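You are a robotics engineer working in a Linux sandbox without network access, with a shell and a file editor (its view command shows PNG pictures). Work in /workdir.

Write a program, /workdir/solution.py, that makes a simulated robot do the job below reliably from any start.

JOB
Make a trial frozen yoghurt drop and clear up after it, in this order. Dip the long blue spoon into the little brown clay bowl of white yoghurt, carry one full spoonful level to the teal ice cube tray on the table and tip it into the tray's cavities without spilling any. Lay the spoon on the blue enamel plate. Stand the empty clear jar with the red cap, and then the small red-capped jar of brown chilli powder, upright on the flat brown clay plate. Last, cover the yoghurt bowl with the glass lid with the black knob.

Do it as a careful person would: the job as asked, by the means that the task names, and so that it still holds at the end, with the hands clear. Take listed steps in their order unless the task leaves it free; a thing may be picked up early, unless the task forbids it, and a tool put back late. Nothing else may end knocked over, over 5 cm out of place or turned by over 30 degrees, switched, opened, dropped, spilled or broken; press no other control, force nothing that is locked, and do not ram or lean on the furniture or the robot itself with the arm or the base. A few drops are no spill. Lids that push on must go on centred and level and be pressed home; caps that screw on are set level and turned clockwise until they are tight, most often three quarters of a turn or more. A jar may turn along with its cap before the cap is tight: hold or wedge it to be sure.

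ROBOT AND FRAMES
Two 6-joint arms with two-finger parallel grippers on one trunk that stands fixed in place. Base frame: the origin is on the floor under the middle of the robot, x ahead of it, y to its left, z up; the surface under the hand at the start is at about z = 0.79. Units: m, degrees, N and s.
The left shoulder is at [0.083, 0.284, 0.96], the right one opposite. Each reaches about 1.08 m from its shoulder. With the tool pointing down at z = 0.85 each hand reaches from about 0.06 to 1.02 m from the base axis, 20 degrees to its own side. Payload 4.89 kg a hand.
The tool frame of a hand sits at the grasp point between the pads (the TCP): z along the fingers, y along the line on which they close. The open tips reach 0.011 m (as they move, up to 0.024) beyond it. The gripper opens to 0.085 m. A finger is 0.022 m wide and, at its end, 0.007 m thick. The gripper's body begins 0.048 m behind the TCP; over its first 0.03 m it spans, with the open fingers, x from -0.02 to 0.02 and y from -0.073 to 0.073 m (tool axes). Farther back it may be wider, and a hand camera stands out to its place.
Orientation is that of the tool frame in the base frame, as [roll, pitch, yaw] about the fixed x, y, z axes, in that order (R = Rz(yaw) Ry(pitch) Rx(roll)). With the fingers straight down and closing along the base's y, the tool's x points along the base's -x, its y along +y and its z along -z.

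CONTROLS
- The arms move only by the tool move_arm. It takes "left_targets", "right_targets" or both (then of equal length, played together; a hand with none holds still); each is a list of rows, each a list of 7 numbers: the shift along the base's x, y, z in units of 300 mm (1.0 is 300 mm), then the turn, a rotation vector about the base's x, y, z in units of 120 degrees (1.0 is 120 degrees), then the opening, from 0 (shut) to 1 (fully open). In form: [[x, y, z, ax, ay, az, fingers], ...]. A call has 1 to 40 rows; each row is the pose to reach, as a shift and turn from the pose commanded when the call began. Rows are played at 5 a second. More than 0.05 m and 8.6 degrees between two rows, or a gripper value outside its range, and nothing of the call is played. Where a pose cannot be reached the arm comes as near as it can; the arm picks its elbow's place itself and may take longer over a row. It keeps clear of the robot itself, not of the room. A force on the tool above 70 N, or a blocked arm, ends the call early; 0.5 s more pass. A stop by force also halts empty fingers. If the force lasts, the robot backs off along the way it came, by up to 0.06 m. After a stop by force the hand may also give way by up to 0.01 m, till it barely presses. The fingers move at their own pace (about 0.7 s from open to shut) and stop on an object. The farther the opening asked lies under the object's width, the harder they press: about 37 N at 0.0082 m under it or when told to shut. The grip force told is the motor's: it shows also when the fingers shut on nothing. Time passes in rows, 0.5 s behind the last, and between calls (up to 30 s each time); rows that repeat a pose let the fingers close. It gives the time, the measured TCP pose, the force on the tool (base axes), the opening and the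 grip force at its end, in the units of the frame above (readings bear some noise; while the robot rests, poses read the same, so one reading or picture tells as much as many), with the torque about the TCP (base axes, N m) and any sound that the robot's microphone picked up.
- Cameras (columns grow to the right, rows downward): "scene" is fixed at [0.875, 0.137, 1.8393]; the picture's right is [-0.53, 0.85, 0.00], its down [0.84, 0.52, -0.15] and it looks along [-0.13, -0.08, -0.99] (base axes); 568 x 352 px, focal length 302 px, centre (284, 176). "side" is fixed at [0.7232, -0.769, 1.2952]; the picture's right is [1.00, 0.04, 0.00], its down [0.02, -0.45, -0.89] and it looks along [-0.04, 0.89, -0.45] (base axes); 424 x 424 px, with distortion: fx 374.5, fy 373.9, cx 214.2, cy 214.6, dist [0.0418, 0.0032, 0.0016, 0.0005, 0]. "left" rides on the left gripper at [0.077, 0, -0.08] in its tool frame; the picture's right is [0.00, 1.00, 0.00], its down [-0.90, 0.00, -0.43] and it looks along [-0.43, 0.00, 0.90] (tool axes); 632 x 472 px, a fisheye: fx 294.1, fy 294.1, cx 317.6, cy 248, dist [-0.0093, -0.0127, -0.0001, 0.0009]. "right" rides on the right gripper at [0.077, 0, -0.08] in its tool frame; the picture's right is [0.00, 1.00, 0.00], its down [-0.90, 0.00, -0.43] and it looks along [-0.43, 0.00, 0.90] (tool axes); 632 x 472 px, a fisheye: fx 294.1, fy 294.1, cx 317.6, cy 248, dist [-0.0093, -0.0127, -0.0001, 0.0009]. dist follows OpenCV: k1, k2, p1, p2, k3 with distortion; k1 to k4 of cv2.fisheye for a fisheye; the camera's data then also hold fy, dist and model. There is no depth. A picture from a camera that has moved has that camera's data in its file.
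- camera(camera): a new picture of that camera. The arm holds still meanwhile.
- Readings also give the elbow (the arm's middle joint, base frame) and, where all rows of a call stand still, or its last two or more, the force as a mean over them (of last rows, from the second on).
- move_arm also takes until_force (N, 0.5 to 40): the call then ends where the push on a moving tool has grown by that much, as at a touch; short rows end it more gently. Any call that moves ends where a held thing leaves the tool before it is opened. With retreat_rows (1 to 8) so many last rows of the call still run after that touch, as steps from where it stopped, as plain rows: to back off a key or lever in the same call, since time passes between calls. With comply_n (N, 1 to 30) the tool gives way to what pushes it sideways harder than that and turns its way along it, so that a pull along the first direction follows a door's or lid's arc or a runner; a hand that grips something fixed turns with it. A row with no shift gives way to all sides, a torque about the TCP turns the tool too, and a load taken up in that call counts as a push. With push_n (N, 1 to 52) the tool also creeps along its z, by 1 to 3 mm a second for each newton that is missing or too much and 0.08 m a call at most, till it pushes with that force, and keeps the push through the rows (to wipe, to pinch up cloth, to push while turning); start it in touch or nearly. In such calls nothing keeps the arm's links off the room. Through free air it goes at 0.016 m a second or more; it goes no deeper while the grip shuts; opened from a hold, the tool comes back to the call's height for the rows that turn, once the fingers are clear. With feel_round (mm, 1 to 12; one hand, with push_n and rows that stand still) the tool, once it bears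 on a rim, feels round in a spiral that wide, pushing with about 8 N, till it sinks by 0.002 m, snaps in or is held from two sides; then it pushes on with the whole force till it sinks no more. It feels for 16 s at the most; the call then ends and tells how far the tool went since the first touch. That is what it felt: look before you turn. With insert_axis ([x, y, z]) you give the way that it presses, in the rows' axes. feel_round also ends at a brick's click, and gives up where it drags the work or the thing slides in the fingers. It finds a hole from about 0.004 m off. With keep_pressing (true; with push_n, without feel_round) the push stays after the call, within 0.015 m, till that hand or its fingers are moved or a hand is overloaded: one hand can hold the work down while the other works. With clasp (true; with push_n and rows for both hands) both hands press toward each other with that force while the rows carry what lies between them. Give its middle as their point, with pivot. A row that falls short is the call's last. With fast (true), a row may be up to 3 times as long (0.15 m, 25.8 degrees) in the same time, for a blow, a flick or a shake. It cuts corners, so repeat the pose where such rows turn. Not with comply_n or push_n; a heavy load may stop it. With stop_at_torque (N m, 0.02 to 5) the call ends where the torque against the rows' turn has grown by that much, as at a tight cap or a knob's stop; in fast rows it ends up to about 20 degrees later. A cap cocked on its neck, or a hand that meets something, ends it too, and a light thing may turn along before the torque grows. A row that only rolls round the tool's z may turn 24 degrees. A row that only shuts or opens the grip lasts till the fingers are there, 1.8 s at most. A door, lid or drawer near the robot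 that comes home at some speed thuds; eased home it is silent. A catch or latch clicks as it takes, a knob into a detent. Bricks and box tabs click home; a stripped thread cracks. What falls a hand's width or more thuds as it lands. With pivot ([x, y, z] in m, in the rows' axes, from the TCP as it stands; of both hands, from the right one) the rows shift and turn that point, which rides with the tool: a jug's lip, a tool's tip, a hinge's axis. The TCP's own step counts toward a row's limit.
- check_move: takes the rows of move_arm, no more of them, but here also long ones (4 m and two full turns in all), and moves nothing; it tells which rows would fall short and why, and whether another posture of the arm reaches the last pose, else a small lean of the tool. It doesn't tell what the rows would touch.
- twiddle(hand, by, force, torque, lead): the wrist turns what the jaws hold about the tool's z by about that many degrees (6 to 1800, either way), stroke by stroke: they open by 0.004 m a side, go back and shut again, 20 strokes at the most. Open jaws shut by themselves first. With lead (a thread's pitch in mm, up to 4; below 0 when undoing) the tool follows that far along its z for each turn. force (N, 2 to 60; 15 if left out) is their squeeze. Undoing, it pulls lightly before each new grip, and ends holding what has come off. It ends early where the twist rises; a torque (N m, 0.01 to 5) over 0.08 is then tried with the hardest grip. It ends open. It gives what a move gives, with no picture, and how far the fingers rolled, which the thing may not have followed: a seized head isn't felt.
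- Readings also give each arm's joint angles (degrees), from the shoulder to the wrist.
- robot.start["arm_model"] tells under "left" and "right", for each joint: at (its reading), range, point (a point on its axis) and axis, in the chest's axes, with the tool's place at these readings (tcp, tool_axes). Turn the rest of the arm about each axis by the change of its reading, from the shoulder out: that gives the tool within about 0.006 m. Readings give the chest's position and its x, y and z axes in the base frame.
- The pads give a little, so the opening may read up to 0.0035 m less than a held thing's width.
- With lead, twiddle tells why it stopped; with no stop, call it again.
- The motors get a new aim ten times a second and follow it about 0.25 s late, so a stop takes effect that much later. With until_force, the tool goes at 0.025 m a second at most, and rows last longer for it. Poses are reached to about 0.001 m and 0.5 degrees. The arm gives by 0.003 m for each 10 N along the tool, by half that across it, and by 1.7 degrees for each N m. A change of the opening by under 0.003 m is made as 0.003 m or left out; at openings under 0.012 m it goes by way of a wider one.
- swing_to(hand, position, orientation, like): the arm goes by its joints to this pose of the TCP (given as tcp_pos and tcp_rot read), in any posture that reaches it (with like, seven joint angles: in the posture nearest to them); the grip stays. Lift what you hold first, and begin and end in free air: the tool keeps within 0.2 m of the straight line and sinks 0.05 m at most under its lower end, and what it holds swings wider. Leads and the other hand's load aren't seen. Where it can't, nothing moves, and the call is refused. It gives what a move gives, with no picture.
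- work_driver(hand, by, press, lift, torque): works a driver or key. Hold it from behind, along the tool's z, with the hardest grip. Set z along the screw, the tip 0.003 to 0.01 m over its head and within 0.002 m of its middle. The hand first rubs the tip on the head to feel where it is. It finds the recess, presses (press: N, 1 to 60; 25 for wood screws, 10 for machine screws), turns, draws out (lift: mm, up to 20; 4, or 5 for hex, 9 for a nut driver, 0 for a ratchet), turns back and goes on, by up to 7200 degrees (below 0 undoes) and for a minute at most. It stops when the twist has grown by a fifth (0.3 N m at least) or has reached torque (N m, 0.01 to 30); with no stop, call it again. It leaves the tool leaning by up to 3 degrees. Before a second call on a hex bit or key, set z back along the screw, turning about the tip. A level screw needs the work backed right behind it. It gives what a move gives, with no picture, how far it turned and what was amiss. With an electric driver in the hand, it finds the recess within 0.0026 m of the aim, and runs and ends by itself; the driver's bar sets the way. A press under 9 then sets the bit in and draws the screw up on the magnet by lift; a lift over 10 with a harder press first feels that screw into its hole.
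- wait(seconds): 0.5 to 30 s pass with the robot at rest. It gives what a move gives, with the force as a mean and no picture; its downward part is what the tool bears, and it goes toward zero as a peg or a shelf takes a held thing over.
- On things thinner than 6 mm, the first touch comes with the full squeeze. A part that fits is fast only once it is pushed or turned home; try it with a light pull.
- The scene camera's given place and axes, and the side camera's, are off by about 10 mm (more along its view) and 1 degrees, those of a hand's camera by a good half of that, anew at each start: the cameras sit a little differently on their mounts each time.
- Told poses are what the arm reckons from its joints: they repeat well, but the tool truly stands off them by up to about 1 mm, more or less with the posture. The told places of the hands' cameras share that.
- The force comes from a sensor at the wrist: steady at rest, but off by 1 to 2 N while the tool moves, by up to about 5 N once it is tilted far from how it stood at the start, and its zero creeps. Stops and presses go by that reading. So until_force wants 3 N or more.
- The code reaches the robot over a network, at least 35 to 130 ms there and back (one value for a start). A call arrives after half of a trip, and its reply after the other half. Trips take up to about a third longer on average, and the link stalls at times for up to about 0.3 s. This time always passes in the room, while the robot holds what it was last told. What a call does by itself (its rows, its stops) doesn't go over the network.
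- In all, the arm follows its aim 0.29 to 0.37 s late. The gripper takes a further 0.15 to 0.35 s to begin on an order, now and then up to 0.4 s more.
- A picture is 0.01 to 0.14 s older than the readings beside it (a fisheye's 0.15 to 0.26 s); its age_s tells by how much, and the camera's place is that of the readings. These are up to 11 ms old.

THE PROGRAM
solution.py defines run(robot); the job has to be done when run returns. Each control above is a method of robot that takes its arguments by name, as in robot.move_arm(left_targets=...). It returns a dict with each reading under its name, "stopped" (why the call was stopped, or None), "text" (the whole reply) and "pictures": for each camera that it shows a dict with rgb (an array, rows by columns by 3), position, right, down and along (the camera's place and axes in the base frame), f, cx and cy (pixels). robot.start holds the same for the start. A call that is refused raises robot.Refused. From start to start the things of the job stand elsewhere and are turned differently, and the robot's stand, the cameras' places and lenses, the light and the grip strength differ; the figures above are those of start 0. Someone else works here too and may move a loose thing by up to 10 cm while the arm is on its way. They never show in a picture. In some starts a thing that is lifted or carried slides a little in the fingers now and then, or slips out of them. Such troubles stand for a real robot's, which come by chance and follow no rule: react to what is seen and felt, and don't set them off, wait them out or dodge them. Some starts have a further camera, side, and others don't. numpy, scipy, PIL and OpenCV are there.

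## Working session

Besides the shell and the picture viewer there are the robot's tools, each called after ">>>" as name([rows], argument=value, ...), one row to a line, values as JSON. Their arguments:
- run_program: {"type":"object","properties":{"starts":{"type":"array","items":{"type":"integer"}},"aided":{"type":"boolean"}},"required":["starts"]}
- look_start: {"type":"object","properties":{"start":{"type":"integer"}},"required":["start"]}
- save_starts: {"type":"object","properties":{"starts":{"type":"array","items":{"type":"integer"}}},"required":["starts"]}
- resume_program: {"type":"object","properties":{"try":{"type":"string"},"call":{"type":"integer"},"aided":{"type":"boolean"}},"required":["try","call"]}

Start 0 reads:
time: 0.0
left_tcp_pos: [0.6187, 0.3788, 1.1161]
left_tcp_rot: [180.0, -0.1, -180.0]
left_force: [0.0, 0.0, 0.0]
left_torque: [0.0, 0.0, 0.0]
left_gripper_width: 0.0851
left_finger_force: 0.0
left_joint angles: [-9.7, 7.1, 0.0, 86.3, 93.3, 90.0, -9.7]
left_elbow: [0.1131, 0.4219, 1.382]
right_tcp_pos: [0.6116, -0.1668, 1.072]
right_tcp_rot: [180.0, 0.0, 179.9]
right_force: [0.0, 0.0, 0.0]
right_torque: [0.0, 0.0, 0.0]
right_gripper_width: 0.0851
right_finger_force: 0.1
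right_joint angles: [11.9, 14.2, 0.0, 84.2, 98.4, 90.0, 12.0]
right_elbow: [0.1608, -0.3919, 1.3719]
chest position: [-0.0, 0.0, 0.9599]
chest axes: [[1.0, -0.0002, 0.0], [0.0002, 1.0, 0.0], [0.0, 0.0, 1.0]]
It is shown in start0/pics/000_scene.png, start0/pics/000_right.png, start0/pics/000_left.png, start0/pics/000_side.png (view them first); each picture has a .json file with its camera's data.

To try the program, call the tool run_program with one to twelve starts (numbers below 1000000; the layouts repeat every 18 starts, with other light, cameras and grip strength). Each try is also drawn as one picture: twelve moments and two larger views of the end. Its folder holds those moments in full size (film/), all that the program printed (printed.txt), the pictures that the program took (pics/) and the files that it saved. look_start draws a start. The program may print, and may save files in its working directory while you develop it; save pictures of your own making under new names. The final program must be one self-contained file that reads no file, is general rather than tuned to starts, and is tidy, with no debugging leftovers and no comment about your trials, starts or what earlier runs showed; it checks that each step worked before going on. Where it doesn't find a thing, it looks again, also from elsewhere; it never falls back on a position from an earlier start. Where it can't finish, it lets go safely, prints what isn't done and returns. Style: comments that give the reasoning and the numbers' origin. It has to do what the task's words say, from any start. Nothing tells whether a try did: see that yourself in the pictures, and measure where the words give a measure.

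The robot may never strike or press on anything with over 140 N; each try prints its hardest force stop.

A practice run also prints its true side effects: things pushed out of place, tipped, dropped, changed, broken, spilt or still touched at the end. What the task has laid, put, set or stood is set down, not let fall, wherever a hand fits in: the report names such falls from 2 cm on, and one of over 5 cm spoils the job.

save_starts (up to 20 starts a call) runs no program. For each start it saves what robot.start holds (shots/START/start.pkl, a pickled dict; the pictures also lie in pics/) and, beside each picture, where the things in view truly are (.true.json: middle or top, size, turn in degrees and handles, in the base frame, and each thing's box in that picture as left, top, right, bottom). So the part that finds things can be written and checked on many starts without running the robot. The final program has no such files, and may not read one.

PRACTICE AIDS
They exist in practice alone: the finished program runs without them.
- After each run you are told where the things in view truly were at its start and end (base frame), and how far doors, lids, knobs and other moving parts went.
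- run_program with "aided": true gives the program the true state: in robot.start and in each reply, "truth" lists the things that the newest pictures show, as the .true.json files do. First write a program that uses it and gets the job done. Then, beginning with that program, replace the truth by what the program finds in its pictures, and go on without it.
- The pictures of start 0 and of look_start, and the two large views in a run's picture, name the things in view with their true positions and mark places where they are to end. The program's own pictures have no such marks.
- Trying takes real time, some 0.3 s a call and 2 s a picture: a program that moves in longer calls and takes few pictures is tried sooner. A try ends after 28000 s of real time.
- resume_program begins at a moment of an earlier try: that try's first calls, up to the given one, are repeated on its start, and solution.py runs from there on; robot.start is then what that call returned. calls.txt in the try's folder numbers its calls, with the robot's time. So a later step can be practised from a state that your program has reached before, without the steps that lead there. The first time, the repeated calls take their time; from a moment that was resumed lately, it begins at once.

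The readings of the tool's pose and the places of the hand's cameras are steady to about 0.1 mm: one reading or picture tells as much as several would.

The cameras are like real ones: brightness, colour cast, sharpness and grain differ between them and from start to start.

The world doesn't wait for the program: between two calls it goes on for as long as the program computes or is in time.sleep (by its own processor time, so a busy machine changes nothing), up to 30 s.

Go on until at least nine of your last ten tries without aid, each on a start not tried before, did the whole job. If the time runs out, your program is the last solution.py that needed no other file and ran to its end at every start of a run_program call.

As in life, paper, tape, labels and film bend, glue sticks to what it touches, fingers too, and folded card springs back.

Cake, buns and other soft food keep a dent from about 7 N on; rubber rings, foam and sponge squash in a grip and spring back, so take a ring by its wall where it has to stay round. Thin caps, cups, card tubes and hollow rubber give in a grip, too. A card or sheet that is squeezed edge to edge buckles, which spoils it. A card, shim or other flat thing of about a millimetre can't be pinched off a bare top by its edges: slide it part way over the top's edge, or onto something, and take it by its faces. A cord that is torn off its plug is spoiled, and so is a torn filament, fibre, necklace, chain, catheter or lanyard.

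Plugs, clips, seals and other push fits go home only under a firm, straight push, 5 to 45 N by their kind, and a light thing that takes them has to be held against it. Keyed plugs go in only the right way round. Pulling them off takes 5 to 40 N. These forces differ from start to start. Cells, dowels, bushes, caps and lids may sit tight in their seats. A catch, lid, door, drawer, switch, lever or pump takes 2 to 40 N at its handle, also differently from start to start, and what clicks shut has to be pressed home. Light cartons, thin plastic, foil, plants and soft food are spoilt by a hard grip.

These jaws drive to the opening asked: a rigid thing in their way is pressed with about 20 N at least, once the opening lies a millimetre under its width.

```bash
cd /workdir; ls -laR . | head -50; cat start0/pics/*.json; nproc; free -g; python3 -c "import cv2, scipy, numpy; print(cv2.__version__, scipy.__version__, numpy.__version__)"; pip list 2>/dev/null
```

```text
.:
total 16
drwxr-xr-x  4 agent agent 4096 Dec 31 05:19 .
drwxr-xr-x 22 root  root  4096 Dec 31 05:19 ..
drwxr-xr-x  2 agent agent 4096 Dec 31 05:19 pics
drwxr-xr-x  3 agent agent 4096 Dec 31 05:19 start0

./pics:
total 8
drwxr-xr-x 2 agent agent 4096 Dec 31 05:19 .
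drwxr-xr-x 4 agent agent 4096 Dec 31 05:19 ..

./start0:
total 12
drwxr-xr-x 3 agent agent 4096 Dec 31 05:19 .
drwxr-xr-x 4 agent agent 4096 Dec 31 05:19 ..
drwxr-xr-x 2 agent agent 4096 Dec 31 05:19 pics

./start0/pics:
total 1824
drwxr-xr-x 2 agent agent   4096 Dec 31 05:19 .
drwxr-xr-x 3 agent agent   4096 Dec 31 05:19 ..
-rw-r--r-- 1 agent agent    275 Jan  1  1970 000_left.json
-rw-r--r-- 1 agent agent 539536 Jan  1  1970 000_left.png
-rw-r--r-- 1 agent agent    275 Jan  1  1970 000_right.json
-rw-r--r-- 1 agent agent 546215 Jan  1  1970 000_right.png
-rw-r--r-- 1 agent agent    195 Jan  1  1970 000_scene.json
-rw-r--r-- 1 agent agent 418295 Jan  1  1970 000_scene.png
-rw-r--r-- 1 agent agent    273 Jan  1  1970 000_side.json
-rw-r--r-- 1 agent agent 329456 Jan  1  1970 000_side.png
{"position": [0.5414, 0.3781, 1.1958], "right": [0.0002, 1.0, -0.0001], "down": [0.9026, -0.0001, 0.4306], "along": [0.4306, -0.0001, -0.9026], "f": 294.1, "cx": 317.6, "cy": 248.0, "fy": 294.1, "dist": [-0.0093, -0.0127, -0.0001, 0.0009], "model": "fisheye", "age_s": 0.229}{"position": [0.5357, -0.1674, 1.1518], "right": [0.0016, 1.0, 0.0003], "down": [0.9021, -0.0016, 0.4315], "along": [0.4315, -0.0004, -0.9021], "f": 294.1, "cx": 317.6, "cy": 248.0, "fy": 294.1, "dist": [-0.0093, -0.0127, -0.0001, 0.0009], "model": "fisheye", "age_s": 0.224}{"position": [0.875, 0.137, 1.8393], "right": [-0.5311, 0.8473, 0.0], "down": [0.8375, 0.5249, -0.152], "along": [-0.1288, -0.0807, -0.9884], "f": 302.1, "cx": 284.0, "cy": 176.0, "age_s": 0.042}{"position": [0.7232, -0.769, 1.2952], "right": [0.9992, 0.0402, 0.0], "down": [0.0182, -0.4517, -0.892], "along": [-0.0358, 0.8913, -0.4521], "f": 374.5, "cx": 214.2, "cy": 214.6, "fy": 373.9, "dist": [0.0418, 0.0032, 0.0016, 0.0005, 0], "model": "radial",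 "age_s": 0.049}2
               total        used        free      shared  buff/cache   available
Mem:               3           0           3           0           0           3
Swap:              0           0           0
4.12.0 1.16.1 2.3.5
```

View /workdir/start0/pics/000_scene.png

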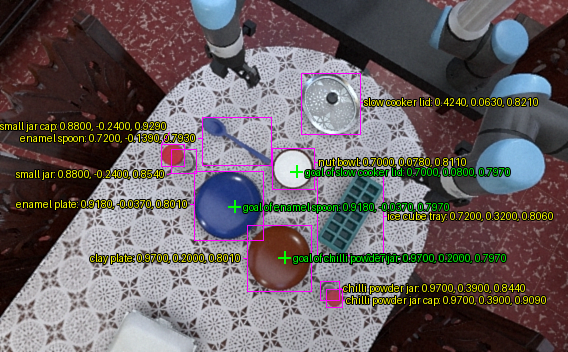

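View /workdir/start0/pics/000_right.png

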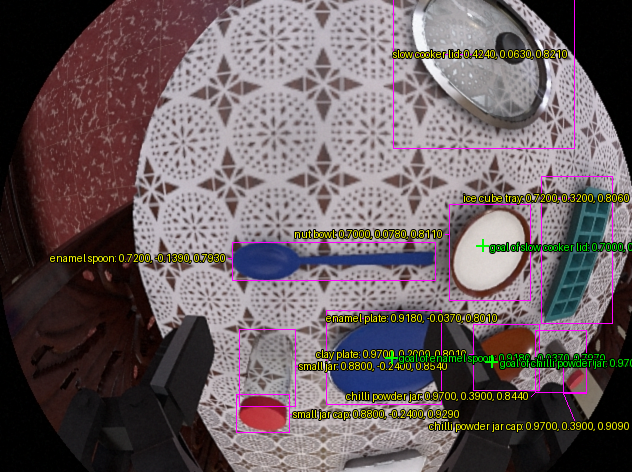

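View /workdir/start0/pics/000_left.png

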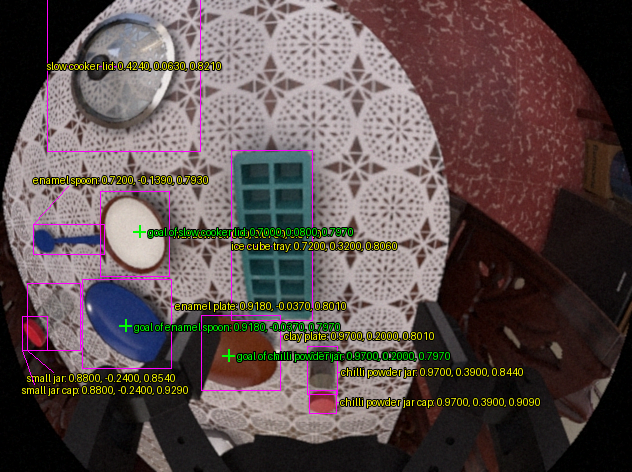

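View /workdir/start0/pics/000_side.png

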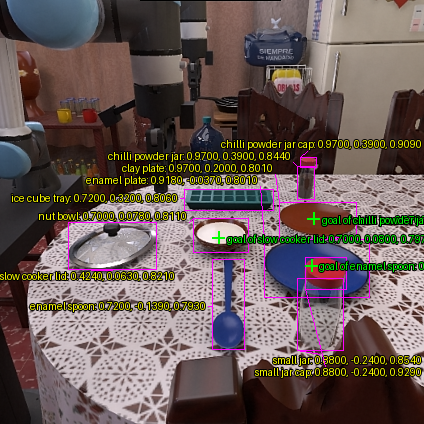

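>>> save_starts(starts=[0,1,2,3,4,5,6,7,8,9,10,11,12,13,14,15,16,17])

```text
shots/0: start.pkl, pics/000_scene.true.json, pics/000_right.true.json, pics/000_left.true.json, pics/000_side.true.json
shots/1: start.pkl, pics/000_scene.true.json, pics/000_right.true.json, pics/000_left.true.json, pics/000_side.true.json
shots/2: start.pkl, pics/000_scene.true.json, pics/000_right.true.json, pics/000_left.true.json, pics/000_side.true.json
shots/3: start.pkl, pics/000_scene.true.json, pics/000_right.true.json, pics/000_left.true.json, pics/000_side.true.json
shots/4: start.pkl, pics/000_scene.true.json, pics/000_right.true.json, pics/000_left.true.json, pics/000_side.true.json
shots/5: start.pkl, pics/000_scene.true.json, pics/000_right.true.json, pics/000_left.true.json, pics/000_side.true.json
shots/6: start.pkl, pics/000_scene.true.json, pics/000_right.true.json, pics/000_left.true.json, pics/000_side.true.json
shots/7: start.pkl, pics/000_scene.true.json, pics/000_right.true.json, pics/000_left.true.json, pics/000_side.true.json
shots/8: start.pkl, pics/000_scene.true.json, pics/000_right.true.json, pics/000_left.true.json, pics/000_side.true.json
shots/9: start.pkl, pics/000_scene.true.json, pics/000_right.true.json, pics/000_left.true.json, pics/000_side.true.json
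shots/10: start.pkl, pics/000_scene.true.json, pics/000_right.true.json, pics/000_left.true.json, pics/000_side.true.json
shots/11: start.pkl, pics/000_scene.true.json, pics/000_right.true.json, pics/000_left.true.json, pics/000_side.true.json
shots/12: start.pkl, pics/000_scene.true.json, pics/000_right.true.json, pics/000_left.true.json, pics/000_side.true.json
shots/13: start.pkl, pics/000_scene.true.json, pics/000_right.true.json, pics/000_left.true.json, pics/000_side.true.json
shots/14: start.pkl, pics/000_scene.true.json, pics/000_right.true.json, pics/000_left.true.json, pics/000_side.true.json
shots/15: start.pkl, pics/000_scene.true.json, pics/000_right.true.json, pics/000_left.true.json, pics/000_side.true.json
shots/16: start.pkl, pics/000_scene.true.json, pics/000_right.true.json, pics/000_left.true.json, pics/000_side.true.json
shots/17: start.pkl, pics/000_scene.true.json, pics/000_right.true.json, pics/000_left.true.json, pics/000_side.true.json
```

```bash
cd /workdir; ls -R shots/0 shots/1; cat shots/0/pics/000_scene.true.json; echo; python3 -c "
import pickle
d=pickle.load(open('shots/0/start.pkl','rb'))
for k,v in d.items():
    if k=='pictures':
        for c,p in v.items(): print(c,{a:(b.shape if hasattr(b,'shape') else b) for a,b in p.items()})
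    else: print(k,':',v)
"
```

```text
shots/0:
pics
start.pkl

shots/0/pics:
000_left.json
000_left.png
000_left.true.json
000_right.json
000_right.png
000_right.true.json
000_scene.json
000_scene.png
000_scene.true.json
000_side.json
000_side.png
000_side.true.json

shots/1:
pics
start.pkl

shots/1/pics:
000_left.json
000_left.png
000_left.true.json
000_right.json
000_right.png
000_right.true.json
000_scene.json
000_scene.png
000_scene.true.json
000_side.json
000_side.png
000_side.true.json
{"time_s": 0.0, "things": [{"name": "enamel spoon", "centre": [0.72, -0.139, 0.793], "size": [0.277, 0.051, 0.007], "yaw": -90.0, "tilt": 0, "foot_top_z": [0.79, 0.797], "box": [202, 117, 271, 165]}, {"name": "nut bowl", "centre": [0.7, 0.078, 0.811], "size": [0.136, 0.138, 0.041], "yaw": -90.0, "tilt": 0, "foot_top_z": [0.79, 0.831], "box": [272, 148, 314, 189]}, {"name": "ice cube tray", "centre": [0.72, 0.32, 0.806], "size": [0.27, 0.105, 0.032], "yaw": 0.0, "tilt": 0, "foot_top_z": [0.79, 0.822], "box": [317, 172, 383, 255]}, {"name": "enamel plate", "centre": [0.918, -0.037, 0.801], "size": [0.23, 0.23, 0.021], "yaw": 89.0, "tilt": 0, "foot_top_z": [0.79, 0.811], "box": [194, 171, 263, 240]}, {"name": "small jar", "centre": [0.88, -0.24, 0.854], "size": [0.068, 0.068, 0.129], "yaw": -90.0, "tilt": 0, "foot_top_z": [0.79, 0.919], "box": [171, 149, 196, 173]}, {"name": "clay plate", "centre": [0.97, 0.2, 0.801], "size": [0.21, 0.21, 0.021], "yaw": -90.0, "tilt": 0, "foot_top_z": [0.79, 0.811], "box": [247, 225, 311, 291]}, {"name": "chilli powder jar", "centre": [0.97, 0.39, 0.844], "size": [0.05, 0.05, 0.109], "yaw": -90.0, "tilt": 0, "foot_top_z": [0.79, 0.899], "box": [320, 281, 339, 300]}, {"name": "slow cooker lid", "centre": [0.424, 0.063, 0.821], "size": [0.23, 0.191, 0.063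], "yaw": -119.0, "tilt": 0, "foot_top_z": [0.79, 0.853], "handles": [[0.424, 0.063, 0.845]], "box": [301, 73, 360, 134]}, {"name": "small jar cap", "centre": [0.88, -0.24, 0.929], "size": [0.064, 0.061, 0.02], "yaw": -90.0, "tilt": 0, "foot_top_z": [0.919, 0.939], "box": [161, 144, 184, 166]}, {"name": "chilli powder jar cap", "centre": [0.97, 0.39, 0.909], "size": [0.046, 0.044, 0.02], "yaw": -90.0, "tilt": 0, "foot_top_z": [0.899, 0.919], "box": [326, 289, 342, 307]}]}
stopped : None
text : time: 0.0
left_tcp_pos: [0.6187, 0.3788, 1.1161]
left_tcp_rot: [180.0, -0.1, -180.0]
left_force: [0.0, 0.0, 0.0]
left_torque: [0.0, 0.0, 0.0]
left_gripper_width: 0.0851
left_finger_force: 0.0
left_joint angles: [-9.7, 7.1, 0.0, 86.3, 93.3, 90.0, -9.7]
left_elbow: [0.1131, 0.4219, 1.382]
right_tcp_pos: [0.6116, -0.1668, 1.072]
right_tcp_rot: [180.0, 0.0, 179.9]
right_force: [0.0, 0.0, 0.0]
right_torque: [0.0, 0.0, 0.0]
right_gripper_width: 0.0851
right_finger_force: 0.1
right_joint angles: [11.9, 14.2, 0.0, 84.2, 98.4, 90.0, 12.0]
right_elbow: [0.1608, -0.3919, 1.3719]
chest position: [-0.0, 0.0, 0.9599]
chest axes: [[1.0, -0.0002, 0.0], [0.0002, 1.0, 0.0], [0.0, 0.0, 1.0]]
time : 0.0
left_tcp_pos : [0.6187, 0.3788, 1.1161]
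left_tcp_rot : [180.0, -0.1, -180.0]
left_force : [0.0, 0.0, 0.0]
left_torque : [0.0, 0.0, 0.0]
left_gripper_width : 0.0851
left_finger_force : 0.0
left_joint angles : [-9.7, 7.1, 0.0, 86.3, 93.3, 90.0, -9.7]
left_elbow : [0.1131, 0.4219, 1.382]
right_tcp_pos : [0.6116, -0.1668, 1.072]
right_tcp_rot : [180.0, 0.0, 179.9]
right_force : [0.0, 0.0, 0.0]
right_torque : [0.0, 0.0, 0.0]
right_gripper_width : 0.0851
right_finger_force : 0.1
right_joint angles : [11.9, 14.2, 0.0, 84.2, 98.4, 90.0, 12.0]
right_elbow : [0.1608, -0.3919, 1.3719]
chest position : [-0.0, 0.0, 0.9599]
chest axes : [[1.0, -0.0002, 0.0], [0.0002, 1.0, 0.0], [0.0, 0.0, 1.0]]
scene {'position': (3,), 'right': (3,), 'down': (3,), 'along': (3,), 'f': 302.1, 'cx': 284.0, 'cy': 176.0, 'age_s': 0.042, 'rgb': (352, 568, 3)}
right {'position': (3,), 'right': (3,), 'down': (3,), 'along': (3,), 'f': 294.1, 'cx': 317.6, 'cy': 248.0, 'fy': 294.1, 'dist': (4,), 'model': 'fisheye', 'age_s': 0.224, 'rgb': (472, 632, 3)}
left {'position': (3,), 'right': (3,), 'down': (3,), 'along': (3,), 'f': 294.1, 'cx': 317.6, 'cy': 248.0, 'fy': 294.1, 'dist': (4,), 'model': 'fisheye', 'age_s': 0.229, 'rgb': (472, 632, 3)}
side {'position': (3,), 'right': (3,), 'down': (3,), 'along': (3,), 'f': 374.5, 'cx': 214.2, 'cy': 214.6, 'fy': 373.9, 'dist': (5,), 'model': 'radial', 'age_s': 0.049, 'rgb': (424, 424, 3)}
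arm_model : {'left': {'at': [-9.65, 7.15, 0.0, 86.28, 93.34, 89.96, -9.69], 'range': [[-170.0, 170.0], [-95.0, 112.0], [0.0, 0.0], [2.0, 164.0], [-66.0, 273.0], [-170.0, 170.0], [-175.0, 175.0]], 'point': [[0.06, 0.42, 0.0], [0.0831, 0.284, 0.0], [0.0831, 0.284, 0.0], [0.1133, 0.422, 0.4217], [0.4991, 0.4876, 0.3983], [0.5204, 0.3624, 0.3983], [0.6188, 0.379, 0.2981]], 'axis': [[0.0, 0.0, -1.0], [-0.1676, 0.9858, 0.0], [0.0, 0.0, 0.0], [-0.1676, 0.9858, 0.0], [0.1676, -0.9858, 0.0], [0.9858, 0.1676, -0.0015], [0.0013, 0.0009, 1.0]], 'slides': [False, False, False, False, False, False, False], 'tcp': [0.6186, 0.3789, 0.1561], 'tool_axes': [[-1.0, 0.0007, 0.0013], [0.0007, 1.0, -0.0009], [-0.0013, -0.0009, -1.0]]}, 'right': {'at': [11.93, 14.23, 0.0, 84.25, 98.43, 90.01, 12.03], 'range': [[-170.0, 170.0], [-95.0, 112.0], [0.0, 0.0], [2.0, 164.0], [-66.0, 273.0], [-170.0, 170.0], [-175.0, 175.0]], 'point': [[0.06, -0.42, 0.0], [0.0315, -0.285, 0.0], [0.0315, -0.285, 0.0], [0.1608, -0.3916, 0.412], [0.5401, -0.3114, 0.3542], [0.5139, -0.1871, 0.3542], [0.6116, -0.1665, 0.2541]], 'axis': [[0.0, 0.0, 1.0], [-0.2067, 0.9784, 0.0], [0.0, 0.0, 0.0], [-0.2067, 0.9784, 0.0], [0.2067, -0.9784, 0.0], [-0.9784, -0.2067, 0.0008], [-0.0008, -0.0004, -1.0]], 'slides': [False, False, False, False, False, False, False], 'tcp': [0.6115, -0.1666, 0.112], 'tool_axes': [[-1.0, 0.0017, 0.0008], [0.0017, 1.0, -0.0004], [-0.0008, -0.0004, -1.0]]}}
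```

```bash
cd /workdir; mkdir -p tmp; cat > tmp/mont.py <<'E'
import pickle,cv2,numpy as np,sys
cam=sys.argv[1]; ids=list(map(int,sys.argv[2:]))
ims=[]
for i in ids:
    d=pickle.load(open(f'shots/{i}/start.pkl','rb'))
    if cam not in d['pictures']: continue
    im=d['pictures'][cam]['rgb'][:,:,::-1].copy()
    cv2.putText(im,str(i),(5,25),0,0.8,(0,255,255),2)
    ims.append(im)
while len(ims)%3: ims.append(ims[0]*0)
cv2.imwrite('tmp/m.png',np.vstack([np.hstack(ims[i:i+3]) for i in range(0,len(ims),3)]))
E
python3 tmp/mont.py scene 0 1 2 3 4 5 6 7 8; cp tmp/m.png tmp/m1.png;python3 tmp/mont.py scene 9 10 11 12 13 14 15 16 17
```

```text
(no output)
```

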